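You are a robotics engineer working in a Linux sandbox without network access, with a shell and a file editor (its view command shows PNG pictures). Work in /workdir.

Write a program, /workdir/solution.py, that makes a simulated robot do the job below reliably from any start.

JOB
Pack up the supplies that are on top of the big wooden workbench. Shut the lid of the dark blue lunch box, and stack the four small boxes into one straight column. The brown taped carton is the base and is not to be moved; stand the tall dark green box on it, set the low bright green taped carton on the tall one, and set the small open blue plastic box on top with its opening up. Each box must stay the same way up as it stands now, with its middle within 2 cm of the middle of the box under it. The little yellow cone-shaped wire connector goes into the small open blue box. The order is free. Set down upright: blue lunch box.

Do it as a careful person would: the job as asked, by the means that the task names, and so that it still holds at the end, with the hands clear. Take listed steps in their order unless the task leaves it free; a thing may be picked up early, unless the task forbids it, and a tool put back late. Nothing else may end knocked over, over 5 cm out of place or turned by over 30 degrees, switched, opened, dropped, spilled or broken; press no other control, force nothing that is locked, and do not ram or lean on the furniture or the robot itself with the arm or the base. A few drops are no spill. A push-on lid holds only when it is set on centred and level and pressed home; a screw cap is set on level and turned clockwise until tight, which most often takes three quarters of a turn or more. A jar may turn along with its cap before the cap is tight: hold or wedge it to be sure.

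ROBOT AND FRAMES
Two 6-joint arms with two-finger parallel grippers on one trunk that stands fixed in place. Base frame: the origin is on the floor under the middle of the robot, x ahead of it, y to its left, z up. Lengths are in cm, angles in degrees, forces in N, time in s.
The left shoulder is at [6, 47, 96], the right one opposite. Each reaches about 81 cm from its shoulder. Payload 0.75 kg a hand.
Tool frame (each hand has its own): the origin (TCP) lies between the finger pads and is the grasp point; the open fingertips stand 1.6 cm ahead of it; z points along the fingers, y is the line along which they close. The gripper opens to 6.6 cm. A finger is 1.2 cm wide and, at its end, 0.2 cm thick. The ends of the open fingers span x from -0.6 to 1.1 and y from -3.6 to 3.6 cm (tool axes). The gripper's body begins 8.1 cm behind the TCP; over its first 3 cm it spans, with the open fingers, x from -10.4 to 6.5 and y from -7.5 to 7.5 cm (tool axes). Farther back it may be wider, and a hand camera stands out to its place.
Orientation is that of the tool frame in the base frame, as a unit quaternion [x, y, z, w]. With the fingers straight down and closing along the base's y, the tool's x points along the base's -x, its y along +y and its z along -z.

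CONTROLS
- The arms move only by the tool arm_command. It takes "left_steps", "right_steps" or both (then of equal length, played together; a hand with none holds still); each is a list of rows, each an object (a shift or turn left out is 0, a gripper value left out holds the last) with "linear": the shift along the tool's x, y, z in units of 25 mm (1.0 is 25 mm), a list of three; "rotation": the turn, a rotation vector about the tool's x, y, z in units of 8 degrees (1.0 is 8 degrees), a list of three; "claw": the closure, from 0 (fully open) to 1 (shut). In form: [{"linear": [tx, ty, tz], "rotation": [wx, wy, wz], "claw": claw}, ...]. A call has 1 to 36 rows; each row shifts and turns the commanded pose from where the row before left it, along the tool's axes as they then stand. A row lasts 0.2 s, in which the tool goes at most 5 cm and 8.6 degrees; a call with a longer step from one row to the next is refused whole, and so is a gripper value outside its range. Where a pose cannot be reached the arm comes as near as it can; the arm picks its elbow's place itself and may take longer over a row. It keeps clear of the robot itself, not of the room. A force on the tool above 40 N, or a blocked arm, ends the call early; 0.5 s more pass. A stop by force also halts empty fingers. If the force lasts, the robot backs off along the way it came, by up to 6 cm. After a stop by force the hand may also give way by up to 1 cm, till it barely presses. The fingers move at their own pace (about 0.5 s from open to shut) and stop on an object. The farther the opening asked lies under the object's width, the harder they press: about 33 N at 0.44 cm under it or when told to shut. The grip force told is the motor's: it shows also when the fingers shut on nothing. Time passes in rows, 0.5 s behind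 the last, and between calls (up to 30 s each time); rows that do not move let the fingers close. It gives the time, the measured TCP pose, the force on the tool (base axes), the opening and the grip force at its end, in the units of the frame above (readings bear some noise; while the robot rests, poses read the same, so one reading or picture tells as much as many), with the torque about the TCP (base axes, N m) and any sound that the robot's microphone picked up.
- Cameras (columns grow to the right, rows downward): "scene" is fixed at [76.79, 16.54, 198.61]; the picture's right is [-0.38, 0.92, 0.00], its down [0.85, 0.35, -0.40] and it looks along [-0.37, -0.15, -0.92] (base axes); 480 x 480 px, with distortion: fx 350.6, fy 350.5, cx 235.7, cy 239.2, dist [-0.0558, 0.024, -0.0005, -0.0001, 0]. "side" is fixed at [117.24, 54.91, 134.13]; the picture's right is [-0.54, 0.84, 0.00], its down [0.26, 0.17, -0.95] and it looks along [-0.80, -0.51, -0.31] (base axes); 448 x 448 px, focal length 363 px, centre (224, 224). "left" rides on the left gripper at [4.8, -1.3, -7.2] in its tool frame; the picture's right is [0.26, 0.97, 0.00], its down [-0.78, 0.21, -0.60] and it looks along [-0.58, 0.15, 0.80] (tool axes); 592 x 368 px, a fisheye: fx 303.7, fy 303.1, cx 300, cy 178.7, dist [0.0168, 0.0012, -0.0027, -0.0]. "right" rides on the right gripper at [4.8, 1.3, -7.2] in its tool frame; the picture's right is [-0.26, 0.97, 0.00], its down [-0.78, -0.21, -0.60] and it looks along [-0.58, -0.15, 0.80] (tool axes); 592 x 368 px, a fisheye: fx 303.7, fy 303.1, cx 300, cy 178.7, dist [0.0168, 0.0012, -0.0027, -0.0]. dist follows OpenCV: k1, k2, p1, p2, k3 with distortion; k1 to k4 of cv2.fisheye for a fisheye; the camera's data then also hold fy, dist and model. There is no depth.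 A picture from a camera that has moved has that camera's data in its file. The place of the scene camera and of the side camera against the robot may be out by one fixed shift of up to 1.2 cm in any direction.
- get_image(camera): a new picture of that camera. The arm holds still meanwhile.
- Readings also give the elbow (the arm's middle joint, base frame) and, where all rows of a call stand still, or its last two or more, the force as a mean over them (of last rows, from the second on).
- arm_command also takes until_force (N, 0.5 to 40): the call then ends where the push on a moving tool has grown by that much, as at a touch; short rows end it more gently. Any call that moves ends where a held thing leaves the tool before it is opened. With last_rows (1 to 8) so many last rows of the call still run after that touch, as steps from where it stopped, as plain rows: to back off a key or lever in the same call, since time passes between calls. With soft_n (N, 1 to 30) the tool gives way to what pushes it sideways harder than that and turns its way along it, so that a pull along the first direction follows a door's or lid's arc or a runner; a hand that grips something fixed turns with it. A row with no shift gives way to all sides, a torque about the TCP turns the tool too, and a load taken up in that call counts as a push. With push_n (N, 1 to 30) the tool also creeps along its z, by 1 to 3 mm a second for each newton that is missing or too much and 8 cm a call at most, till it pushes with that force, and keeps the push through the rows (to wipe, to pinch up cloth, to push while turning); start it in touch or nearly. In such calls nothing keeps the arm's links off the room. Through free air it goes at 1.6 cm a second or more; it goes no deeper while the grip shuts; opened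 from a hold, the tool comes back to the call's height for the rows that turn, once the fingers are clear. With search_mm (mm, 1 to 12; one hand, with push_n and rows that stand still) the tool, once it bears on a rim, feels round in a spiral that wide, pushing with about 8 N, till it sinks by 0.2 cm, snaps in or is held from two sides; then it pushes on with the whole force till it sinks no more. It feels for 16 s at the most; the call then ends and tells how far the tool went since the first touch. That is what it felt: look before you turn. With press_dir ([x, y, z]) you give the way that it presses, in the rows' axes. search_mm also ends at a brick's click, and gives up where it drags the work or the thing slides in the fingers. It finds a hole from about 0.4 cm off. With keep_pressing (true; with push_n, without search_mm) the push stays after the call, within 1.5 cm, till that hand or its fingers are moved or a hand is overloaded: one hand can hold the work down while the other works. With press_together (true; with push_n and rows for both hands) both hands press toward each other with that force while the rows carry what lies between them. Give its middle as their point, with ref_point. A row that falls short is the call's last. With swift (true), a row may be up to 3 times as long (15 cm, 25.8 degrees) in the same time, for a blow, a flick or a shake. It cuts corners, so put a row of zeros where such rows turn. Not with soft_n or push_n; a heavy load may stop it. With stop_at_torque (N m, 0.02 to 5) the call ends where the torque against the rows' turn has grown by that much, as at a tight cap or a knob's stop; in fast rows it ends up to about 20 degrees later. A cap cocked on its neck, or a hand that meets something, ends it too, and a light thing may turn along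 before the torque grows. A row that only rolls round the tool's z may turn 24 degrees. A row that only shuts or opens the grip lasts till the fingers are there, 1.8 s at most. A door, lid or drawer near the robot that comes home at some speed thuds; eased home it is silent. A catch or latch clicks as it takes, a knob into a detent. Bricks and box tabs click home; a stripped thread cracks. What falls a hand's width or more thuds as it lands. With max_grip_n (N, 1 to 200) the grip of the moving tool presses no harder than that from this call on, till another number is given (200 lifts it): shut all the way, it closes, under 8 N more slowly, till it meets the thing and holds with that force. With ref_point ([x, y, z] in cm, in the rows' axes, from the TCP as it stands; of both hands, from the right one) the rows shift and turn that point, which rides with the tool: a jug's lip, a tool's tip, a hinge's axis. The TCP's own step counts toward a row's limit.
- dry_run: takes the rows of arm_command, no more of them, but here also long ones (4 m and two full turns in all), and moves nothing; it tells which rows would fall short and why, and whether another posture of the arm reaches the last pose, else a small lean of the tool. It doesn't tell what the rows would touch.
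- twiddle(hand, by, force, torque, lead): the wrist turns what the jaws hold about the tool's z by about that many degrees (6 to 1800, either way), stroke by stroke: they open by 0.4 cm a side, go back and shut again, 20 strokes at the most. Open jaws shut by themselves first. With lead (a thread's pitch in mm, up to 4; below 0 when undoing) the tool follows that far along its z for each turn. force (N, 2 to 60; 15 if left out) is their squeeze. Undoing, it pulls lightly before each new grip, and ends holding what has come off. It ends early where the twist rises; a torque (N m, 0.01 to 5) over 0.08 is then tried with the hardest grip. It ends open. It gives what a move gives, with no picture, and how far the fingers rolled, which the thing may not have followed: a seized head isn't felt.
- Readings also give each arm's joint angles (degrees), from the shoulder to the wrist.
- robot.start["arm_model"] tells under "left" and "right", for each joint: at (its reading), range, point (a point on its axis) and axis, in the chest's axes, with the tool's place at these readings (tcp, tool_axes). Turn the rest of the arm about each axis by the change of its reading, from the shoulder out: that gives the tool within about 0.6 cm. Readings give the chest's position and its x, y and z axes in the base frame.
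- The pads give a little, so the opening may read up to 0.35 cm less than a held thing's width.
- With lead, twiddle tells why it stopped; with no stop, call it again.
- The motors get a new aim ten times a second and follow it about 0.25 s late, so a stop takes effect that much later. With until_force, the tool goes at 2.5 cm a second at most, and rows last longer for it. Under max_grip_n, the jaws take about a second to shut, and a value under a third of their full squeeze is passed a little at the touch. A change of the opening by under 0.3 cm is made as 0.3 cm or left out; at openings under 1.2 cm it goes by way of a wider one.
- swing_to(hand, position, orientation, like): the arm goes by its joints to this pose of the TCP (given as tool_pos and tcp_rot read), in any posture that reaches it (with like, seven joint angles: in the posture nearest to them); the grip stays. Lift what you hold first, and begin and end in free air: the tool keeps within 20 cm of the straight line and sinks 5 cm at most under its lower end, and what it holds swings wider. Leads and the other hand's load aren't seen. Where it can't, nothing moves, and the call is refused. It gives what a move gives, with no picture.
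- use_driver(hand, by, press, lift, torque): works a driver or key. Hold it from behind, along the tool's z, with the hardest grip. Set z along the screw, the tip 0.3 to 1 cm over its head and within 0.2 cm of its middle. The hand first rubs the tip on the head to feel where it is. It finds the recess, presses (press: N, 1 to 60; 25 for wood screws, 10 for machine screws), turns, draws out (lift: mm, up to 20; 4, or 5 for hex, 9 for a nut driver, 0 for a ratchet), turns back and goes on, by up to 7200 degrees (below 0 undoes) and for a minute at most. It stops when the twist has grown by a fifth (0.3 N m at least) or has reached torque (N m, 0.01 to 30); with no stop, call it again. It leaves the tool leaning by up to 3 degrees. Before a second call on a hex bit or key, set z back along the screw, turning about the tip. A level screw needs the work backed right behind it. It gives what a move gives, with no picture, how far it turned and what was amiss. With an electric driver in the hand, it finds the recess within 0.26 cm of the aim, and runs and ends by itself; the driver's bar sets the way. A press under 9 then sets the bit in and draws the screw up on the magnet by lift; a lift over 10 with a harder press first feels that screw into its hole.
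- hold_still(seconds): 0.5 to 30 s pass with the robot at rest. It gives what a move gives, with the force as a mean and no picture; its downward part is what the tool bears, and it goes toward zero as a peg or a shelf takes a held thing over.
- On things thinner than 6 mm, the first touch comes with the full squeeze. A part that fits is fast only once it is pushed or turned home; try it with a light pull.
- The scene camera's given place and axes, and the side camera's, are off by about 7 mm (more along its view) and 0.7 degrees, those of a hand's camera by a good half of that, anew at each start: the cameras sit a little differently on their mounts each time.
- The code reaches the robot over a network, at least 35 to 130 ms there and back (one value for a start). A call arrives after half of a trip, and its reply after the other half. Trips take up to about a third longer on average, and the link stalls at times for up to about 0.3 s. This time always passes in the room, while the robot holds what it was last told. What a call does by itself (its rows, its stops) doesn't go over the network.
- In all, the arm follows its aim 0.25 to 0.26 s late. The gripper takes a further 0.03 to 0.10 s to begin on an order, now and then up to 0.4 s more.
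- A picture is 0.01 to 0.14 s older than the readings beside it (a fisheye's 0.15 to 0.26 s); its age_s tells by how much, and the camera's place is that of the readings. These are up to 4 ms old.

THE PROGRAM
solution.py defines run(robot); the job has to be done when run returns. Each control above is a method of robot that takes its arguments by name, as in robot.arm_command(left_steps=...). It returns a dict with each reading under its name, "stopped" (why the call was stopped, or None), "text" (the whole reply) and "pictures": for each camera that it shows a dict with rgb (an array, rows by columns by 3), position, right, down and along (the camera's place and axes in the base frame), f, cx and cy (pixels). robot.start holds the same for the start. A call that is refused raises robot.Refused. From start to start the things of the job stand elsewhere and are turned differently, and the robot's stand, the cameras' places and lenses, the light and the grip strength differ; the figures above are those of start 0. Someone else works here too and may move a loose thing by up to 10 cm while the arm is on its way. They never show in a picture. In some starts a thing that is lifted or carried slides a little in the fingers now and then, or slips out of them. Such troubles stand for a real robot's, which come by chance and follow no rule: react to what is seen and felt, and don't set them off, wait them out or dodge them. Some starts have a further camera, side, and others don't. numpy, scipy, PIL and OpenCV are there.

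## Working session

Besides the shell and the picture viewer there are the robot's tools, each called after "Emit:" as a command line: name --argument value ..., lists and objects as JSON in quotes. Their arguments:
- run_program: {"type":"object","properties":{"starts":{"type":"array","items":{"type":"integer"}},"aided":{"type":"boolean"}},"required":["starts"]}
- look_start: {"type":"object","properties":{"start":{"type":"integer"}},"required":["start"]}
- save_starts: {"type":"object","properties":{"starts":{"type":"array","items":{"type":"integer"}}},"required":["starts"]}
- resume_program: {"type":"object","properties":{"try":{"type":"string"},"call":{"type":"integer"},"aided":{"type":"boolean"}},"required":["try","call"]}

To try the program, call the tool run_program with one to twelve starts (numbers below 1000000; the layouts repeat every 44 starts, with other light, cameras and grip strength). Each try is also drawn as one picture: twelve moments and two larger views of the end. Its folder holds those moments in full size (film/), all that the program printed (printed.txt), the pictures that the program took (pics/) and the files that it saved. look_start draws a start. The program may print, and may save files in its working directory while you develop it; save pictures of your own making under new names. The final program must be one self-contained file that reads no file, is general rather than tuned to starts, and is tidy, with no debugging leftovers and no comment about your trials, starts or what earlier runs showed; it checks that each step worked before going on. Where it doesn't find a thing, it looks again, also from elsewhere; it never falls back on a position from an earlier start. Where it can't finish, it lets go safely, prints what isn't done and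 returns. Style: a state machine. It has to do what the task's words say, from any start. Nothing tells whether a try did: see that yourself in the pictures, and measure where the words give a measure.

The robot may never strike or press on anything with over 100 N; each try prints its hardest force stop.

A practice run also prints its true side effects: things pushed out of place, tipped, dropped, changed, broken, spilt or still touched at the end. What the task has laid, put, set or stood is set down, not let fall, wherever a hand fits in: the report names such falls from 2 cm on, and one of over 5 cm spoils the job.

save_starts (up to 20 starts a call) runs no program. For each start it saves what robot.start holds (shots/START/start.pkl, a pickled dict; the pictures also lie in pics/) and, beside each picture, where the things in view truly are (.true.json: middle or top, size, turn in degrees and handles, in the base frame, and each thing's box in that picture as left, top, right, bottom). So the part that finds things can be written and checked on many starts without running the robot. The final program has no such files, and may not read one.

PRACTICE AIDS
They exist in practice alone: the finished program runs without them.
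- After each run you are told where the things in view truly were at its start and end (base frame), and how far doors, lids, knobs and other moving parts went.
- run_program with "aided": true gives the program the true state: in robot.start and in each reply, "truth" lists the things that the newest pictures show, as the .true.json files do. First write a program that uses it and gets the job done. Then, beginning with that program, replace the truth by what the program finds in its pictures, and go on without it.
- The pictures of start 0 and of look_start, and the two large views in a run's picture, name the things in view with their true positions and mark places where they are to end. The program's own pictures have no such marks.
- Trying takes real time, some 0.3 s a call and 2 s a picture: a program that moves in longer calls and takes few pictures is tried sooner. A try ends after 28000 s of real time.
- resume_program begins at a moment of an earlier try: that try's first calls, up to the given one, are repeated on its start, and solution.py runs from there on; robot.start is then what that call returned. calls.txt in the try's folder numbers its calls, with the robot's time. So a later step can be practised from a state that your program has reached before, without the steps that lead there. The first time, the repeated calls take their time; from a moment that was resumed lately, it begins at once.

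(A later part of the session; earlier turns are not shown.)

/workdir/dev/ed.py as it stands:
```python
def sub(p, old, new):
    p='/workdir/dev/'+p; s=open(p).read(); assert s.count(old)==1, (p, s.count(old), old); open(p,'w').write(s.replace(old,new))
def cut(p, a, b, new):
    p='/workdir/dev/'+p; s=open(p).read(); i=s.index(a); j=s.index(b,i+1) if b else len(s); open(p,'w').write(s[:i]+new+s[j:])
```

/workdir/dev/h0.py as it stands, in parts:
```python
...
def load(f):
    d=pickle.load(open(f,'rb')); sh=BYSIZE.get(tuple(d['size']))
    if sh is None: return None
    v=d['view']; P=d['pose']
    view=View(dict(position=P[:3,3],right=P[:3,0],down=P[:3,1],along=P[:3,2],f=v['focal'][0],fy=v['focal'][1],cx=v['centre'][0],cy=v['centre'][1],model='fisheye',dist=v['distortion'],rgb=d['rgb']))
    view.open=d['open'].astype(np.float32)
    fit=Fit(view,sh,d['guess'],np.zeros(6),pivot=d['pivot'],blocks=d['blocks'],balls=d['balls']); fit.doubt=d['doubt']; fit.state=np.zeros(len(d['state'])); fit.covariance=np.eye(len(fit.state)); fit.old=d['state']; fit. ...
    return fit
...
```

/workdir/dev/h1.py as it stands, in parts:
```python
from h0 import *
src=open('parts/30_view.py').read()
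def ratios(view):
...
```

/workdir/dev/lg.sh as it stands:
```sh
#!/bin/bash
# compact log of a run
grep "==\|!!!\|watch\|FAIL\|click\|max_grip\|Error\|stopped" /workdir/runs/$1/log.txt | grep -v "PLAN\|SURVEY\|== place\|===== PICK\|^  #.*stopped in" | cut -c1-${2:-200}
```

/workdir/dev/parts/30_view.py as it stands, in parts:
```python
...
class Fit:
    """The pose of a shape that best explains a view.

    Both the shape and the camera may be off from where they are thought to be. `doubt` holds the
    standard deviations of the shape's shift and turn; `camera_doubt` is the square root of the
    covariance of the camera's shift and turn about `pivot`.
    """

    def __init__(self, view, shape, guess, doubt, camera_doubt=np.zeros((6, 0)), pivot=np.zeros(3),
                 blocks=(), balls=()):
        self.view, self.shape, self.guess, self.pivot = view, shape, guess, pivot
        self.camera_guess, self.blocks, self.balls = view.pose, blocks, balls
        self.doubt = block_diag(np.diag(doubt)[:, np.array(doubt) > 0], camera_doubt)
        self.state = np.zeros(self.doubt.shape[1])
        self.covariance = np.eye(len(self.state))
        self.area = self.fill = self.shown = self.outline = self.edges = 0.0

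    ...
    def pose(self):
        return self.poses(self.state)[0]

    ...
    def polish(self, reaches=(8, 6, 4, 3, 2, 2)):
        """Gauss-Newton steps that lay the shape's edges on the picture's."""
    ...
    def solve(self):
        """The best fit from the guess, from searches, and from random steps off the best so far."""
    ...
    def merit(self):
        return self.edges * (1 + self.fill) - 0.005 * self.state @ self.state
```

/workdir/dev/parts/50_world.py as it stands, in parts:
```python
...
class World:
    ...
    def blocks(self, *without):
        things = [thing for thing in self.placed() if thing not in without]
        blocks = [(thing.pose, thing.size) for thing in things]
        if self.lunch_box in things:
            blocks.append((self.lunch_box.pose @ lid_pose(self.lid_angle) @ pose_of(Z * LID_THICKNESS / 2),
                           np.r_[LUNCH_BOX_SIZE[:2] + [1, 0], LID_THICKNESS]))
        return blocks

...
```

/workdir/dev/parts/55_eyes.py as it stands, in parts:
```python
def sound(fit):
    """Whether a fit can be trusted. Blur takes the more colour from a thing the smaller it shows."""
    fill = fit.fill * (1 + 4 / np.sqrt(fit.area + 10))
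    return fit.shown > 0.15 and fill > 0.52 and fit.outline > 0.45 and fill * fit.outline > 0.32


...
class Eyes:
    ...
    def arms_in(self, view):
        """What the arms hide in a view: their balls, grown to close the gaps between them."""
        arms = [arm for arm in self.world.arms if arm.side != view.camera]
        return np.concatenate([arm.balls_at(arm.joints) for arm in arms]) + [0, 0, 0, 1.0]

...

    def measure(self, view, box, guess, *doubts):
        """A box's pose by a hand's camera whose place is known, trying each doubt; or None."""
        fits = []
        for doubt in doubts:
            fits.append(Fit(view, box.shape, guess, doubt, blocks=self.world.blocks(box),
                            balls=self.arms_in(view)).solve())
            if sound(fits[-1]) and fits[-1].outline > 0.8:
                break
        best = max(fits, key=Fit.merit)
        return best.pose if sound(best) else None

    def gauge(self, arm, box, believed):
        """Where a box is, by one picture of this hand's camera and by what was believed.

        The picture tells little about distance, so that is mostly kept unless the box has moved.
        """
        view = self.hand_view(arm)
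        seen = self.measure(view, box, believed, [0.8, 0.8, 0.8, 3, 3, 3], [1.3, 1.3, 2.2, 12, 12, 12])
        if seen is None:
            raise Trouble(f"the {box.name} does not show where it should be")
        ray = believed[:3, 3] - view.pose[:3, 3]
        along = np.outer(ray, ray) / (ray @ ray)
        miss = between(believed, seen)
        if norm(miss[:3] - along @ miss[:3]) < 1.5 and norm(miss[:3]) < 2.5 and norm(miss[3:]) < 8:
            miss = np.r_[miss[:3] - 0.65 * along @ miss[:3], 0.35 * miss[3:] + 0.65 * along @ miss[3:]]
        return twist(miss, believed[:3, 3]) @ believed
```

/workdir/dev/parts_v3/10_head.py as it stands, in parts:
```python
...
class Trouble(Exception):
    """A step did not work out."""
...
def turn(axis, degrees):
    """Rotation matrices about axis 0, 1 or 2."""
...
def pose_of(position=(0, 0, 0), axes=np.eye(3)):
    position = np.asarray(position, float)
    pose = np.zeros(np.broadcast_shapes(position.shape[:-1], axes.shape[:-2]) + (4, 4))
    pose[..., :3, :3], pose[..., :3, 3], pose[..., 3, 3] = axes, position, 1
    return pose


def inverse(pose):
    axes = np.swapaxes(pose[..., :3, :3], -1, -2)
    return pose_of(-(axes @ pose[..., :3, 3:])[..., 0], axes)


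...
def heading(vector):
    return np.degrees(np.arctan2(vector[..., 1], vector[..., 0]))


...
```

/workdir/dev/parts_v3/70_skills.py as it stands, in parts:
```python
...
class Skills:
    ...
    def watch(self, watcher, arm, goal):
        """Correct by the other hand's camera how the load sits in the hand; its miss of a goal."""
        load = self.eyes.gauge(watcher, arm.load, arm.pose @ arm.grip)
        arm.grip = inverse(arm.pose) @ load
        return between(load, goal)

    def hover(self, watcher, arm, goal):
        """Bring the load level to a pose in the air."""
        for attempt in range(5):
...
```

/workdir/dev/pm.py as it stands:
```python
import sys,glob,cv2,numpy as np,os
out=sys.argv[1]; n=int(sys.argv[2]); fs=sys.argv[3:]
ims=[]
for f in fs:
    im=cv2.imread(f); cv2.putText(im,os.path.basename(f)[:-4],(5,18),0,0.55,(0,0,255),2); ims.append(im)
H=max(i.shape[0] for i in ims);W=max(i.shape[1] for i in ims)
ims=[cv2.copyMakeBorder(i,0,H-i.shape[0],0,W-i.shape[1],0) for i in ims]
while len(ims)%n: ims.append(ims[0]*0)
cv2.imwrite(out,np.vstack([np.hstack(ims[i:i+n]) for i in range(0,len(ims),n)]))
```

```bash
cd /workdir/dev; python3 - <<'E'
from ed import *
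sub('parts/30_view.py','''    standard deviations of the shape's shift and turn; `camera_doubt` is the square root of the
    covariance of the camera's shift and turn about `pivot`.''','''    standard deviations of the shape's shift and turn along its own axes; `camera_doubt` is the
    square root of the covariance of the camera's shift and turn about `pivot`.''')
sub('parts/30_view.py','''        self.doubt = block_diag(np.diag(doubt)[:, np.array(doubt) > 0], camera_doubt)
''','''        own_doubt = np.kron(np.eye(2), guess[:3, :3]) * doubt
        self.doubt = block_diag(own_doubt[:, np.array(doubt) > 0], camera_doubt)
''')
cut('parts/55_eyes.py','    def measure(self','    def gauge(','''    def measure(self, view, box, guess, doubt, wider_doubt):
        """A box's pose by a hand's camera whose place is known, or None.

        The wider doubt is used only where it explains the picture clearly better.
        """
        def fit_with(doubt):
            return Fit(view, box.shape, guess, doubt, blocks=self.world.blocks(box),
                       balls=self.arms_in(view)).solve()

        fit = fit_with(doubt)
        if not sound(fit) or fit.outline < 0.8:
            wider = fit_with(wider_doubt)
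            if not sound(fit) or wider.merit() > fit.merit() + 0.12:
                fit = wider
        return fit.pose if sound(fit) else None

''')
sub('parts/55_eyes.py','''        The picture tells little about distance, so that is mostly kept unless the box has moved.
''','''        The picture tells little about distance, so that is mostly kept unless the box has moved.
        Between the fingers it can move far only in the plane of its long sides.
''')
sub('parts/55_eyes.py','[1.3, 1.3, 2.2, 12, 12, 12])','[1.8, 0.9, 2.2, 3, 14, 3])')
sub('parts/70_skills.py','''        arm.grip = inverse(arm.pose) @ load
        return''','''        grip = inverse(arm.pose) @ load
        if abs(grip[1, 3]) > 2.2 or abs(grip[1, 1]) < np.cos(np.radians(12)):
            raise Trouble(f"the {arm.load.name} does not show square between the fingers")
        arm.grip = grip
        return''')
E
./lg.sh 029_start4 170 | head -90
```

```text
===== ALIGN cpu 4
===== LID cpu 6
  #26 t42 r 2 [ 30.8  -51.42 121.86] q [-10 -26  86   0 100   0] F [6 0 6] w 0.0 13.2 {'max_grip_n': 10}  
    == touched at -0.1 above goal (3.5,)
  #40 t78 r 5 [ 55.98 -39.64  99.13] q [10 20 78 -4 68  8] F [10  2 24] w 0.0 13.0   ['heard: click']
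== left wire connector pitch 40 [-0.35  0.35  0.71] gate 5.0 None None
  #57 t120 l 2 [65.47 20.56 91.65] q [ 35  46  59 -52  52  78] F [-1 -2  4] w 1.26 9.4 {'max_grip_n': 10}  
===== STOW cpu 22
    == spilt False count 83 truth [66.7, 33.4, 91.0] yaw -49.0 tilt 97 truth [64.1, 34.6, 93.5] yaw -5.0 tilt 0
== right tall dark green box pitch 24 [-0.   0.   3.5] gate 8.4 (array([ 51.11, -12.7 , 103.5 ]), 63) brown carton
  #133 t211 r 2 [ 64.36 -10.15 101.26] q [ 42  42  57 -65  42  76] F [-17 -16   0] w 5.88 22.5 {'max_grip_n': 25}  
===== STACK cpu 28
    watch off [-2.94 -3.3   4.53] lean 0.3 d27 el7 ERR prior [-0.9   0.39 -0.23] seen [0.17 0.18 0.03] fused [-0.49  0.17  0.13] tilt 1
    watch off [ 0.18 -0.18  1.18] lean 0.5 d27 el15 ERR prior [-0.51  0.17  0.24] seen [ 0.14  0.28 -0.13] fused [-0.31  0.28 -0.02] tilt 1
    == touched at -0.1 above goal ()
    watch off [ 0.09 -0.33 -0.12] lean 1.6 d28 el17 ERR prior [-0.32  0.39 -0.07] seen [ 0.03  0.32 -0.2 ] fused [-0.2   0.32 -0.12] tilt 1
    watch off [-0.31 -0.1  -0.27] lean 0.4 d27 el18 ERR prior [-0.78  0.87  0.  ] seen [-1.84  0.74 -0.08] fused [-1.23  0.74 -0.27] tilt 0
== left bright green carton pitch 32 [-0.   0.   0.9] gate 7.3 (array([50.41,  6.  , 92.  ]), 15) None
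  #170 t292 l 2 [62.03  8.23 92.73] q [ 45  48  58 -61  44  80] F [-7  6  2] w 4.92 17.6 {'max_grip_n': 20}  
===== SET_ASIDE cpu 39
    == touched at -3.5 above goal (7,)
== right bright green carton pitch 28 [-1.2  0.   0.9] gate 7.6 (array([ 51.2 , -13.91, 113.  ]), 54) tall dark green box
  #209 t360 r 2 [51.    6.29 93.09] q [ 60  51  54 -67  43  83] F [-1  0  3] w 4.92 17.8 {'max_grip_n': 20}  
===== STACK cpu 43
    watch off [-3.09 -2.85  4.61] lean 0.8 d29 el-7 ERR prior [-0.84  0.06 -0.04] seen [0.19 0.1  0.09] fused [-0.48  0.1   0.01] tilt 1
    watch off [ 0.3  -0.04  1.41] lean 0.3 d28 el-1 ERR prior [-0.51  0.04  0.02] seen [ 0.    0.17 -0.18] fused [-0.33  0.17 -0.19] tilt 1
    == touched at -0.5 above goal ()
    watch off [ 0.12  0.11 -0.45] lean 0.2 d28 el3 ERR prior [-0.37  0.23 -0.35] seen [-0.54  0.29 -0.34] fused [-0.43  0.29 -0.35] tilt 0
    watch off [ 0.07  0.16 -0.28] lean 0.2 d28 el3 ERR prior [-0.43  0.29  0.  ] seen [-0.62  0.29 -0.28] fused [-0.5   0.29 -0.28] tilt 0
== left open blue box pitch 24 [-0.   0.   0.7] gate 9.0 (array([50.41,  6.  , 93.5 ]), 15) None
  #253 t443 l 2 [65.29 34.66 93.97] q [ 15  26 101  39 -16 -33] F [-9  0  4] w 5.64 13.9 {'max_grip_n': 15}  
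===== SET_ASIDE cpu 52
    == touched at -3.3 above goal (7,)
== right open blue box pitch 24 [-1.28  0.    0.7 ] gate 7.6 (array([ 51.27, -13.77, 118.5 ]), 54) bright green carton
  #295 t521 r 2 [50.38  6.44 94.53] q [ 61  50  57 -74  44  89] F [-3 -2  3] w 5.64 13.2 {'max_grip_n': 15}  
===== STACK cpu 55
    watch off [-3.31 -2.51  4.84] lean 1.1 d29 el-5 ERR prior [ 0.16  0.18 -0.17] seen [0.29 0.1  0.04] fused [0.2  0.1  0.04] tilt 1
    watch off [0.13 0.21 1.65] lean 0.3 d29 el2 ERR prior [ 0.2  -0.04  0.09] seen [ 0.04  0.18 -0.05] fused [ 0.14  0.18 -0.05] tilt 1
    == touched at -0.3 above goal ()
    watch off [ 0.17 -0.01 -0.41] lean 1.1 d29 el6 ERR prior [ 0.12  0.04 -0.3 ] seen [ 0.14  0.12 -0.41] fused [ 0.12  0.12 -0.41] tilt 0
    watch off [ 0.17  0.06 -0.22] lean 0.3 d29 el5 ERR prior [0.12 0.12 0.  ] seen [ 0.02  0.16 -0.22] fused [ 0.07  0.16 -0.22] tilt 0
===== CHECK cpu 59
    == pile tall dark green box [ 0.03 -1.44  0.  ] truth [52.0, -13.3, 103.4] yaw 53.0 tilt 0
    == pile bright green carton [ 0.33 -0.38  0.  ] truth [52.2, -13.7, 112.9] yaw 53.0 tilt 0
    == pile open blue box [-0.06 -0.05  0.  ] truth [52.2, -13.7, 118.4] yaw 53.0 tilt 0
== right open blue box pitch 24 [-0.   0.   0.7] gate 9.0 (array([50.23,  3.  , 93.5 ]), 15) None
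  #345 t628 r 2 [ 52.33 -13.06 119.03] q [ 29   9  76  38  38 -44] F [-6 -4 -1] w 5.64 13.1 {'max_grip_n': 15}  
===== SET_ASIDE cpu 78
    == touched at -3.4 above goal (7,)
===== CHECK cpu 80
    == pile tall dark green box [ 0.02 -1.49  0.  ] truth [52.0, -13.3, 103.5] yaw 53.0 tilt 0
    == pile bright green carton [ 0.29 -0.42  0.  ] truth [52.2, -13.7, 113.0] yaw 53.0 tilt 0
== right bright green carton pitch 40 [-0.   0.   0.9] gate 6.3 (array([ 67.5, -15. ,  92. ]), 45) None
  #393 t735 r 2 [ 52.33 -13.3  113.45] q [ 30  15  70  23  52 -32] F [-18 -10  -3] w 4.92 18.0 {'max_grip_n': 20}  
===== SET_ASIDE cpu 103
    == touched at -3.6 above goal (7,)
===== CHECK cpu 104
    == pile tall dark green box [-0.04 -1.51  0.  ] truth [52.0, -13.3, 103.5] yaw 53.0 tilt 0
== right tall dark green box pitch 12 [-0.   0.   3.5] gate 8.0 (array([ 51.26, -11.76, 103.5 ]), 61) brown carton
  #440 t826 r 2 [ 51.89 -12.32 107.2 ] q [  28   12  103  114   28 -124] F [-3 -3  3] w 5.84 22.5 {'max_grip_n': 25}  
===== STACK cpu 118
    watch off [-2.3  -3.17  4.17] lean 1.3 d27 el8 ERR prior [0.08 0.06 0.07] seen [0.17 0.04 0.07] fused [0.11 0.04 0.07] tilt 1
    watch off [0.29 0.07 1.51] lean 0.3 d27 el14 ERR prior [ 0.08 -0.17  0.06] seen [ 0.15  0.04 -0.11] fused [ 0.09  0.04 -0.09] tilt 1
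    == touched at -0.1 above goal ()
    watch off [-0.01  0.16 -0.18] lean 0.4 d27 el17 ERR prior [ 0.07  0.09 -0.14] seen [-0.25  0.18 -0.12] fused [-0.06  0.18 -0.18] tilt 1
    watch off [-0.14  0.43 -0.27] lean 0.6 d27 el18 ERR prior [-0.13  0.11  0.  ] seen [-0.74  0.2  -0.17] fused [-0.41  0.2  -0.27] tilt 0
== right bright green carton pitch 40 [-1.2  0.   0.9] gate 6.3 (array([ 51.22, -12.45, 113.  ]), 62) tall dark green box
  #471 t886 r 2 [ 67.64 -15.29  92.41] q [ 22  47  56  31  34 -43] F [-13  -6   1] w 4.92 18.5 {'max_grip_n': 20}  
===== STACK cpu 123
    watch off [-3.51 -2.82  4.52] lean 0.2 d28 el-8 ERR prior [-0.3   0.42 -0.02] seen [-0.04  0.02  0.04] fused [-0.21  0.02  0.02] tilt 0
    watch off [0.1  0.31 1.34] lean 0.9 d27 el-1 ERR prior [-0.24  0.02 -0.01] seen [-0.8   0.3  -0.18] fused [-0.43  0.3  -0.16] tilt 0
    == touched at -0.3 above goal ()
    watch off [-0.26  0.23 -0.62] lean 7.6 d27 el3 ERR prior [-0.55  0.3  -0.2 ] seen [-0.84  0.33 -0.52] fused [-0.84  0.33 -0.52] tilt 0
    watch off [-0.18 -0.15 -0.27] lean 0.6 d27 el2 ERR prior [-0.78  0.26  0.  ] seen [ 0.17  0.05 -0.28] fused [-0.45  0.04 -0.27] tilt 0
== right open blue box pitch 24 [-0.   0.   0.7] gate 9.0 (array([ 51.36, -13.08, 118.5 ]), 63) bright green carton
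  #511 t960 r 2 [51.51  3.65 94.87] q [ 59  45  65 -78  40  93] F [-12 -20   2] w 5.64 13.3 {'max_grip_n': 15}  
===== STACK cpu 132
    watch off [-3.58 -3.    4.32] lean 1.0 d28 el-6 ERR prior [-0.62  0.45 -0.07] seen [-0.03 -0.06 -0.05] fused [-0.41 -0.07 -0.08] tilt 1
    watch off [ 0.21 -0.01  1.3 ] lean 0.1 d28 el1 ERR prior [-0.49 -0.08 -0.1 ] seen [-0.07  0.07 -0.2 ] fused [-0.34  0.07 -0.2 ] tilt 1
    == touched at -0.3 above goal ()
    watch off [ 0.12 -0.03 -0.43] lean 0.5 d28 el4 ERR prior [-0.32  0.05 -0.31] seen [-0.11  0.13 -0.43] fused [-0.25  0.13 -0.43] tilt 0
    watch off [ 0.18  0.01 -0.34] lean 0.3 d28 el4 ERR prior [-0.25  0.13  0.  ] seen [-0.18  0.2  -0.34] fused [-0.24  0.2  -0.34] tilt 0
===== CHECK cpu 136
    == pile tall dark green box [-0.03  0.09  0.  ] truth [52.0, -11.8, 103.5] yaw 61.0 tilt 0
    == pile bright green carton [ 0.14 -0.48  0.  ] truth [52.1, -12.3, 113.0] yaw 62.0 tilt 0
    == pile open blue box [ 0.23 -0.24  0.  ] truth [52.3, -12.6, 118.5] yaw 63.0 tilt 0
===== FINISH cpu 149
```

```bash
cd /workdir/dev; ./lg.sh 029_start85 130 | grep -v '^!!!! the .* arm stopped' | head -90
```

```text
===== ALIGN cpu 4
===== LID cpu 5
  #14 t32 r 2 [ 30.97 -51.26 121.9 ] q [-10 -25  85   0 100   0] F [ 6 -1  6] w 0.05 0.0 {'max_grip_n': 10}  
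    == touched at -0.3 above goal (3.5,)
  #27 t68 r 5 [ 61.27 -32.91  99.49] q [16 27 68 -6 60 18] F [17  4 22] w 0.05 0.0   ['heard: click']
== right tall dark green box pitch 12 [-1.12  0.    3.5 ] gate 6.8 (array([56.11,  0.  , 97.5 ]), 0) None
  #48 t114 r 2 [ 67.81 -11.25 100.28] q [ 40  47  57 -85  36  96] F [-16 -13   2] w 5.87 22.3 {'max_grip_n': 25}  
===== SET_ASIDE cpu 14
  #52 t121 r swing_to [ 66.7  -10.27 101.65] q [ 41  46  55 -79  40  90] F [-13 -14  -3] w 5.87 21.8  stopped (right hand): the fo
  #55 t123 r swing_to [ 65.13  -9.14 101.17] q [ 44  46  55 -78  43  89] F [-14 -12  -4] w 5.87 22.4  stopped (right hand): the fo
  #58 t126 r swing_to [ 64.37  -8.75 100.97] q [ 44  46  55 -77  45  89] F [-5 -6 -3] w 5.87 21.7  stopped (right hand): the force
  #61 t128 r swing_to [ 63.25  -8.01 100.8 ] q [ 46  46  55 -76  47  90] F [-2 -2 -2] w 5.87 21.8  stopped (right hand): the force
  #64 t131 r swing_to [ 62.09  -7.24 100.77] q [ 48  46  56 -76  49  90] F [-12 -13  -2] w 5.87 21.6  stopped (right hand): the fo
  #67 t134 r swing_to [ 60.44  -5.86 101.11] q [ 50  45  56 -76  51  90] F [ -9 -12  -3] w 5.87 22.5  stopped (right hand): the fo
    == touched at -3.4 above goal (7,)
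== left open blue box pitch 28 [-0.   0.   0.7] gate 9.2 (array([56.11, 42.  , 93.5 ]), 15) None
  #98 t208 l 2 [57.67 31.68 94.54] q [  24   17  114 -116   24  125] F [11 -4  1] w 5.63 12.5 {'max_grip_n': 15}  
===== SET_ASIDE cpu 32
    == touched at -3.5 above goal (7,)
== left wire connector pitch 40 [-0.35  0.35  0.71] gate 5.0 None None
  #122 t264 l 2 [70.11 29.82 92.26] q [ 24  43  65 -51  39  66] F [-18   9   1] w 1.39 9.0 {'max_grip_n': 10}  
===== STOW cpu 35
    == spilt False count 0 truth [58.6, 39.6, 91.0] yaw -178.0 tilt 97 truth [57.7, 40.3, 93.5] yaw 14.0 tilt 0
===== PULL cpu 52
== left bright green carton pitch 65 [-4.04  0.42  1.66] gate 5.1 (array([66.46, 25.99, 92.  ]), 0) None
== left tall dark green box pitch 12 [-2.23  0.    3.5 ] gate 5.7 (array([ 55.56,  17.09, 103.5 ]), -82) brown carton
  #210 t405 l 2 [ 54.12  -2.08 101.56] q [ 59  49  53 -86  55  94] F [-12  18   1] w 5.87 22.2 {'max_grip_n': 25}  
  #213 t411 l swing_to [ 54.05  -2.07 102.63] q [ 59  49  50 -81  56  89] F [ 0  1 -1] w 5.87 21.9  stopped (left hand): the force
  #217 t414 l swing_to [ 54.1   -2.07 102.75] q [ 59  48  50 -81  56  89] F [-2  2 -2] w 5.87 22.3  stopped (left hand): the force
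  #221 t418 l swing_to [ 54.11  -2.1  102.87] q [ 59  48  50 -81  56  89] F [-1  2 -2] w 5.87 22.1  stopped (left hand): the force
  #223 t420 l swing_to [ 54.04  -2.07 102.57] q [ 59  48  50 -80  56  89] F [ 0  0 -1] w 5.87 22.4  stopped (left hand): the force
  #225 t422 l swing_to [ 54.    -2.07 102.39] q [ 59  48  50 -79  56  89] F [ 0  0 -1] w 5.87 22.0  stopped (left hand): the force
  #227 t424 l swing_to [ 53.92  -2.03 102.14] q [ 59  48  50 -78  56  89] F [ 1 -2 -2] w 5.87 22.3  stopped (left hand): the force
  #229 t426 l swing_to [ 53.87  -2.04 102.07] q [ 59  48  50 -78  56  89] F [ 0 -2  0] w 5.87 21.7  stopped (left hand): the force
  #231 t428 l swing_to [ 53.84  -2.04 102.07] q [ 59  48  50 -78  56  89] F [-2  4 -2] w 5.87 22.5  stopped (left hand): the force
===== STACK cpu 64
  #239 t438 l swing_to [ 53.73  -1.92 102.96] q [ 60  48  51 -80  57  88] F [-13  21  -6] w 5.87 22.3  stopped (left hand): the fo
  #241 t440 l swing_to [ 53.67  -1.92 102.73] q [ 60  48  50 -79  57  88] F [-1  1 -2] w 5.87 22.2  stopped (left hand): the force
  #244 t443 l swing_to [ 53.3   -1.75 101.75] q [ 60  48  51 -77  57  88] F [-14  23  -6] w 5.87 22.2  stopped (left hand): the fo
  #246 t445 l swing_to [ 53.3   -1.74 101.75] q [ 60  48  51 -77  57  88] F [-1  4 -2] w 5.87 22.2  stopped (left hand): the force
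  #249 t448 l swing_to [ 52.97  -1.58 101.68] q [ 60  47  53 -78  57  89] F [-18  25  -4] w 5.87 22.8  stopped (left hand): the fo
  #251 t450 l swing_to [ 53.    -1.61 101.7 ] q [ 60  47  53 -77  57  89] F [-1  2 -2] w 5.87 21.9  stopped (left hand): the force
  #254 t453 l swing_to [ 52.69  -1.45 101.69] q [ 60  46  54 -77  57  89] F [-16  26  -4] w 5.87 22.3  stopped (left hand): the fo
  #257 t456 l swing_to [ 52.42  -1.39 101.72] q [ 60  46  55 -76  57  89] F [-16  26  -4] w 5.87 22.2  stopped (left hand): the fo
  #260 t458 l swing_to [ 52.05  -1.25 101.73] q [ 60  45  56 -76  58  89] F [-16  26  -6] w 5.87 22.5  stopped (left hand): the fo
    watch off [-4.    2.6   5.16] lean 5.5 d28 el-1 ERR prior [ 0.04 -0.28 -0.08] seen [-0.02  0.15  0.06] fused [0.02 0.14 0.06] 
    watch off [ 0.02 -0.13  0.9 ] lean 0.7 d28 el8 ERR prior [-0.07  0.24  0.14] seen [-0.07 -0.1  -0.  ] fused [-0.08 -0.1  -0.  
    == touched at 0.2 above goal ()
    watch off [-0.25  0.14  0.2 ] lean 0.2 d28 el9 ERR prior [ 0.   -0.07  0.01] seen [-0.04 -0.08  0.  ] fused [-0.01 -0.08 -0.  
    watch off [-0.35  0.03 -0.04] lean 0.3 d28 el10 ERR prior [ 0.2  -0.15  0.  ] seen [-0.19 -0.16  0.  ] fused [ 0.06 -0.16 -0.0
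== left bright green carton pitch 40 [-3.6  0.   0.9] gate 5.3 (array([ 55.21,  17.11, 113.  ]), -67) tall dark green box
  #303 t544 l 2 [65.27 23.24 92.86] q [ 19  33  81  28  19 -39] F [-4  2  4] w 4.91 18.7 {'max_grip_n': 20}  
===== STACK cpu 78
    watch off [-3.45  2.29  3.5 ] lean 2.0 d27 el-6 ERR prior [ 0.12 -0.11  0.49] seen [-0.03  0.01  0.09] fused [0.1  0.01 0.1 ] 
    watch off [ 0.06 -0.15  2.16] lean 0.8 d28 el-3 ERR prior [ 0.03 -0.01 -0.47] seen [-0.2  -0.14 -0.15] fused [-0.06 -0.14 -0.1
    == touched at -0.5 above goal ()
    watch off [ 0.18  0.04 -0.31] lean 0.2 d28 el2 ERR prior [-0.07 -0.13 -0.31] seen [-0.03 -0.18 -0.21] fused [-0.06 -0.18 -0.21
    watch off [ 0.16  0.02 -0.04] lean 0.2 d28 el1 ERR prior [-0.06 -0.18  0.  ] seen [-0.13 -0.17 -0.04] fused [-0.08 -0.17 -0.04
== left open blue box pitch 24 [-0.   0.   0.7] gate 9.0 (array([ 55.35,  17.12, 118.5 ]), -59) bright green carton
  #346 t620 l 2 [58.06 39.15 94.5 ] q [  19   17  117 -118   34  133] F [-12   4   1] w 5.63 12.3 {'max_grip_n': 15}  
===== STACK cpu 87
    watch off [-3.54  2.18  4.55] lean 0.4 d28 el-6 ERR prior [ 0.2  -0.05 -0.09] seen [-0.22  0.08  0.02] fused [0.05 0.08 0.05] 
    watch off [ 0.08 -0.04  1.42] lean 0.9 d28 el1 ERR prior [ 0.1  -0.01  0.2 ] seen [-0.1  -0.08  0.02] fused [ 0.03 -0.08  0.02
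    == touched at -0.2 above goal ()
    watch off [ 0.02  0.12 -0.05] lean 1.2 d29 el4 ERR prior [ 0.03  0.01 -0.24] seen [-0.21 -0.07 -0.04] fused [-0.04 -0.07 -0.05
    watch off [0.08 0.08 0.08] lean 0.4 d29 el4 ERR prior [-0.04 -0.07  0.  ] seen [-0.02 -0.15  0.08] fused [-0.03 -0.15  0.08] t
===== CHECK cpu 93
    == pile tall dark green box [-0.33 -0.11  0.  ] truth [56.3, 15.5, 103.5] yaw -84.0 tilt 0
    == pile bright green carton [0.11 0.21 0.  ] truth [56.4, 15.7, 113.0] yaw -68.0 tilt 0
    == pile open blue box [0.06 0.22 0.  ] truth [56.4, 15.9, 118.5] yaw -59.0 tilt 0
===== FINISH cpu 102
```

```bash
cd /workdir/dev; awk '/#133 t211/{f=1} /#170 t292/{f=0} f' ../runs/029_start4/log.txt | cut -c1-175 | head -75
```

```text
  #133 t211 r 2 [ 64.36 -10.15 101.26] q [ 42  42  57 -65  42  76] F [-17 -16   0] w 5.88 22.5 {'max_grip_n': 25}  
  #134 t214 r 13 [ 64.27 -10.33 103.71] q [ 42  41  54 -61  44  71] F [ 9  8 -8] w 5.86 22.5   
    follow miss [-0.09 -0.16 -0.04  0.36  0.55 -0.27] dq [-0.09 -0.3   0.31  0.73  0.19 -0.12] moved [ 0.  -0.9 -3.   3.6  1.7 -5. ]
===== STACK cpu 28
  #135 t221 r 33 [ 49.35 -14.89 130.11] q [ 25  12  48  36  65 -36] F [  0   2 -13] w 5.86 22.0   
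  #136 t222 r swing_to [ 49.44 -14.71 129.65] q [ 25  12  50  37  64 -37] F [21 10 15] w 5.86 23.0   
  #137 t223 r swing_to [ 49.78 -14.15 127.16] q [ 25  11  56  40  61 -42] F [23 11 12] w 5.86 23.1   
  #138 t224 r swing_to [ 49.73 -13.69 124.93] q [ 25  10  62  43  58 -47] F [23 11 11] w 5.86 22.4   
  #139 t227 r 14 [ 49.14 -14.81 111.07] q [ 25   6  95  61  38 -75] F [17  7  0] w 5.86 22.8   
    follow miss [ 0.2  -0.34 -0.33 -1.17  0.17 -0.23] dq [-0.29  0.15 -0.24 -1.89  0.24  1.16] moved [ -16.9  -35.5   40.6  123.8   -5.6 -147.4]
  #140 t228 l 2 [ 30.7   51.39 122.16] q [-10 -26  86   0 100   0] F [ 1  2 -2] w 6.56 0.0   
  #141 t233 l 22 [ 40.32   0.71 107.47] q [54 21 66 -1 58  2] F [-12  18  -8] w 6.56 0.0   
    follow miss [ 0.04  0.05  0.18 -0.05 -0.27  0.28] dq [-0.06 -0.15 -0.05  0.41 -0.   -0.38] moved [-63.7  46.8 -19.3   0.7 -41.8  -1.1]
  #142 pic left
    fit [11.  7.  6.] #142 f0.73 s0.99 o0.84 x2.0 pose [ 51.11 -12.7   93.  ] yaw61.4 lean0.0 cam [ 0.19 -0.35  0.31 -1.36 -0.34  1.05]
    sight left brown carton OK err [-0.12 -0.11  0.01 -0.75 -0.85  0.59 -1.28 -0.05  0.69] rel [ 5.57 16.94 15.44] truth [52.0, -11.8, 93.0] yaw -118.0 tilt 0
  #143 pic left
    fit [ 8.5  6.  15. ] #143 f0.96 s0.76 o0.94 x2.0 pose [ 48.55 -16.53 107.93] yaw58.6 lean1.0 cam [0. 0. 0. 0. 0. 0.]
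    watch off [-2.94 -3.3   4.53] lean 0.3 d27 el7 ERR prior [-0.9   0.39 -0.23] seen [0.17 0.18 0.03] fused [-0.49  0.17  0.13] tilt 1
  #144 t239 r 13 [ 52.16 -11.81 107.98] q [ 27  15  88  64  37 -79] F [-9 -6 -4] w 5.86 22.2   
    follow miss [ 0.11 -0.29 -0.17 -0.65 -0.45 -0.35] dq [-0.14 -0.19  0.38 -0.58 -0.47 -0.17] moved [ 1.7  9.3 -7.   2.9 -1.1 -3.4]
  #145 t241 r 5 [ 52.04 -11.62 107.98] q [ 27  15  88  64  37 -78] F [-17  -8  -8] w 5.86 22.6   
    follow miss [-0.01 -0.1  -0.16 -0.34  0.3  -0.13] dq [-0.03 -0.02  0.07 -0.66  0.03  0.64] moved [ 0.1  0.2 -0.4  0.6  0.5  0.1]
  #146 pic left
    fit [ 8.5  6.  15. ] #146 f0.96 s0.79 o0.94 x1.0 pose [ 51.61 -13.2  104.57] yaw61.4 lean0.8 cam [0. 0. 0. 0. 0. 0.]
    watch off [ 0.18 -0.18  1.18] lean 0.5 d27 el15 ERR prior [-0.51  0.17  0.24] seen [ 0.14  0.28 -0.13] fused [-0.31  0.28 -0.02] tilt 1
  #147 t244 r 10 [ 51.86 -11.59 106.81] q [ 27  15  90  68  36 -82] F [8 1 8] w 5.86 22.7   
    follow miss [ 0.05 -0.15  0.4   0.83  0.38 -0.88] dq [-0.09 -0.47  0.26  0.6  -0.42  0.6 ] moved [ 0.2  0.7  2.2  3.7 -0.9 -4.9]
  #148 t246 r 7 [ 51.91 -11.7  106.75] q [ 27  15  91  69  36 -83] F [ 5 -1  7] w 5.84 22.3   
    follow miss [ 0.11 -0.26  0.74  1.29  0.48 -1.11] dq [-0.27 -0.7   0.16  0.82 -0.26  0.89] moved [ 0.1  0.7  0.3  0.6  0.1 -2. ]
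    == touched at -0.1 above goal ()
  #149 pic left
    fit [ 8.5  6.  15. ] #149 f0.95 s0.79 o0.95 x0.7 pose [ 51.36 -13.19 103.3 ] yaw61.8 lean1.7 cam [0. 0. 0. 0. 0. 0.]
    watch off [ 0.09 -0.33 -0.12] lean 1.6 d28 el17 ERR prior [-0.32  0.39 -0.07] seen [ 0.03  0.32 -0.2 ] fused [-0.2   0.32 -0.12] tilt 1
  #150 t247 r 2 [ 51.67 -11.49 106.4 ] q [ 27  15  91  69  36 -84] F [3 0 5] w 6.6 0.1   
  #151 t251 r 15 [ 47.78 -19.39 110.1 ] q [ 19   1 102  67  44 -85] F [14  6  2] w 6.6 0.1   
    follow miss [-0.13 -0.19 -0.21 -0.65 -0.25  0.05] dq [-0.08 -0.3   0.48 -0.52 -0.11 -0.26] moved [ -8.2 -13.7  10.7  -1.9   8.5  -0.2]
  #152 pic left
    fit [ 8.5  6.  15. ] #152 f0.91 s1.00 o0.81 x1.4 pose [ 50.37 -12.35 103.42] yaw61.6 lean0.7 cam [0. 0. 0. 0. 0. 0.]
    watch off [-0.31 -0.1  -0.27] lean 0.4 d27 el18 ERR prior [-0.78  0.87  0.  ] seen [-1.84  0.74 -0.08] fused [-1.23  0.74 -0.27] tilt 0
===== SURVEY cpu 34
  #153 t259 r 28 [ 31.13 -51.41 122.15] q [-10 -25  85   0 100   0] F [  2   2 -10] w 6.6 0.1   
    follow miss [-0.06  0.03  0.22 -0.13 -0.3   0.21] dq [ 0.06 -0.11 -0.32 -0.02  0.11 -0.17] moved [-28.7 -26.2 -17.4 -66.6  55.8  84.8]
  #154 t264 l 22 [ 31.06  51.37 122.07] q [-10 -25  85   0 100   0] F [11  0 12] w 6.56 0.1   
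    follow miss [-0.13 -0.07  0.14  0.02  0.03 -0.32] dq [-0.05 -0.09 -0.25 -0.07  0.36  0.24] moved [ 63.8 -45.4  18.8  -1.3  42.    2.1]
  #155 pic scene
    survey lunch box (array([ 53.11, -40.05,  92.15]), 1) truth [53.9, -39.0, 92.2] yaw 90.0 tilt 0
    survey brown carton (array([ 51.11, -12.7 ,  93.  ]), 61) truth [52.0, -11.8, 93.0] yaw -118.0 tilt 0
    survey tall dark green box (array([ 51.2 , -13.91, 103.5 ]), 54) truth [52.0, -13.3, 103.5] yaw 52.0 tilt 0
    survey bright green carton (array([59.8 ,  6.93, 92.  ]), 1) truth [60.8, 7.6, 92.0] yaw 0.0 tilt 0
    survey open blue box (array([63.3 , 34.05, 93.5 ]), -2) truth [64.1, 34.6, 93.5] yaw -5.0 tilt 0
    missing []
===== PLAN cpu 35
===== PICK cpu 38
== left bright green carton pitch 32 [-0.   0.   0.9] gate 7.3 (array([50.41,  6.  , 92.  ]), 15) None
  #156 t269 l 2 [ 30.99  51.38 122.  ] q [-10 -25  85   0 100   0] F [8 0 8] w 6.56 0.1   
  #157 t275 l 26 [ 50.17   8.02 102.66] q [ 51  30  62 -34  65  60] F [-11  16  -4] w 6.56 0.0   
    follow miss [ 0.05 -0.06  0.25 -0.28 -0.21 -0.18] dq [ 0.04 -0.14 -0.16 -0.08 -0.16  0.16] moved [-61.4  55.  -22.3  34.5 -35.6 -60.3]
  #158 pic left
    fit [9. 5. 4.] #158 f0.92 s1.00 o0.96 x1.8 pose [59.81  6.95 92.  ] yaw-0.4 lean0.0 cam [-0.44 -0.61 -0.05 -0.17 -0.23  0.25]
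    sight left bright green carton OK err [-0.33  0.03 -0.07 -0.41 -0.88 -0.05 -1.67 -0.51  0.66] rel [-11.49  -0.12  11.37] truth [60.8, 7.6, 92.0] yaw 0.0 tilt 0
  #159 t276 l 2 [ 50.18   7.99 102.68] q [ 51  30  62 -34  65  60] F [-10  14  -3] w 6.56 0.1   
  #160 t279 l 13 [54.38  7.86 96.9 ] q [ 51  35  75 -64  48  88] F [ 1 -5  6] w 6.56 0.1   
    follow miss [-0.17 -0.26  0.11 -0.45 -0.12 -0.36] dq [-0.22 -0.19  0.19  0.15 -0.37 -0.41] moved [  0.2   4.9  12.3  29.9 -16.5 -27.4]
  #161 pic left
    fit [9. 5. 4.] #161 f0.91 s0.98 o0.95 x1.0 pose [59.82  6.96 92.  ] yaw-0.5 lean0.0 cam [-0.19 -0.13 -0.35  0.36 -0.03 -0.28]
    sight left bright green carton OK err [-0.4   0.16  0.05 -0.16 -0.97  0.04 -1.81 -0.59  0.49] rel [-7.56 -0.41  5.16] truth [60.8, 7.6, 92.0] yaw 0.0 tilt 0
  #162 t282 l 7 [55.77  8.53 96.34] q [ 50  36  73 -63  47  86] F [-15  15   0] w 6.56 0.1   
    follow miss [ 0.01  0.26 -0.15  0.01  0.43  0.31] dq [ 0.2  -0.13  0.28 -0.46  0.06  0.16] moved [ 1.4  1.7 -2.2 -0.6 -0.5  1.3]
  #163 t283 l 5 [55.72  8.14 96.48] q [ 50  36  72 -64  47  86] F [-12  18  -1] w 6.56 0.0   
    follow miss [-0.04 -0.13 -0.01  0.01 -0.11 -0.09] dq [-0.13  0.11 -0.1   0.17  0.02 -0.13] moved [-0.2  0.1 -0.3  0.3 -0.  -0. ]
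  #164 t285 l 7 [55.73  8.25 96.41] q [ 50  36  72 -63  47  86] F [ 12 -16  -4] w 6.56 0.2   
    follow miss [-0.03 -0.02 -0.08 -0.05  0.2   0.02] dq [-0.01  0.05 -0.04 -0.27  0.01  0.13] moved [ 0.1 -0.1  0.1 -0.1 -0.   0.1]
  #165 pic left
    fit [9. 5. 4.] #165 f0.91 s0.96 o0.94 x0.4 pose [59.83  6.95 92.  ] yaw-0.4 lean0.0 cam [-0.01  0.    0.01 -0.09 -0.11 -0.04]
```

```bash
cd /workdir/dev; R=../runs/029_start4; python3 pm.py a.png 2 $R/fit149.jpg $R/fit152.jpg; python3 - <<'E'
from h0 import *
ft=load('../runs/029_start4/fit152_1.pkl')
for P in (ft.guess, pose_of((51.2,-13.95,103.5),turn(2,53))):
    f=Fit(ft.view,ft.shape,P,[.5,.5,.3,1,1,3]).polish(); print(f.pose[:3,3],heading(f.pose[:3,0]),f.fill,f.outline,f.edges)
E
grep -h -A3 "===== SET_ASIDE\|watch" ../runs/0[12]*_start*/log.txt | grep -c .; cat summ.py | head -30
```

```text
[ 51.04 -13.43 103.41] 60.332884615488744 0.9484626140878347 0.7133757961783439 0.7133757961783439
[ 51.07 -13.72 103.43] 51.649829114406366 0.9959079376167611 1.0 1.0
1464
import json,glob,pickle,numpy as np
for s in range(60):
    th={}
    for c in ['scene','side','left','right']:
        try: d=json.load(open(f'shots/{s}/pics/000_{c}.true.json'))
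        except Exception: continue
        for t in d['things']:
            th[t['name']]=t
    st=pickle.load(open(f'shots/{s}/start.pkl','rb'))
    f=lambda n:'%s %3.0f,%3.0f/%4d'%(n[-5:],*th[n]['centre'][:2],th[n]['yaw'])
    print(s,'side' in st['pictures'],'L',np.round(st['left_tool_pos']),'R',np.round(st['right_tool_pos']),th['lunch box lid']['pivot'],th['lunch box lid']['axis'][0],th['lunch box lid']['now'],*[f(n) for n in ['screw box','box of cabinet screws','box of brads','wall box','wire connector']],th['screw box']['foot_top_z'])
```

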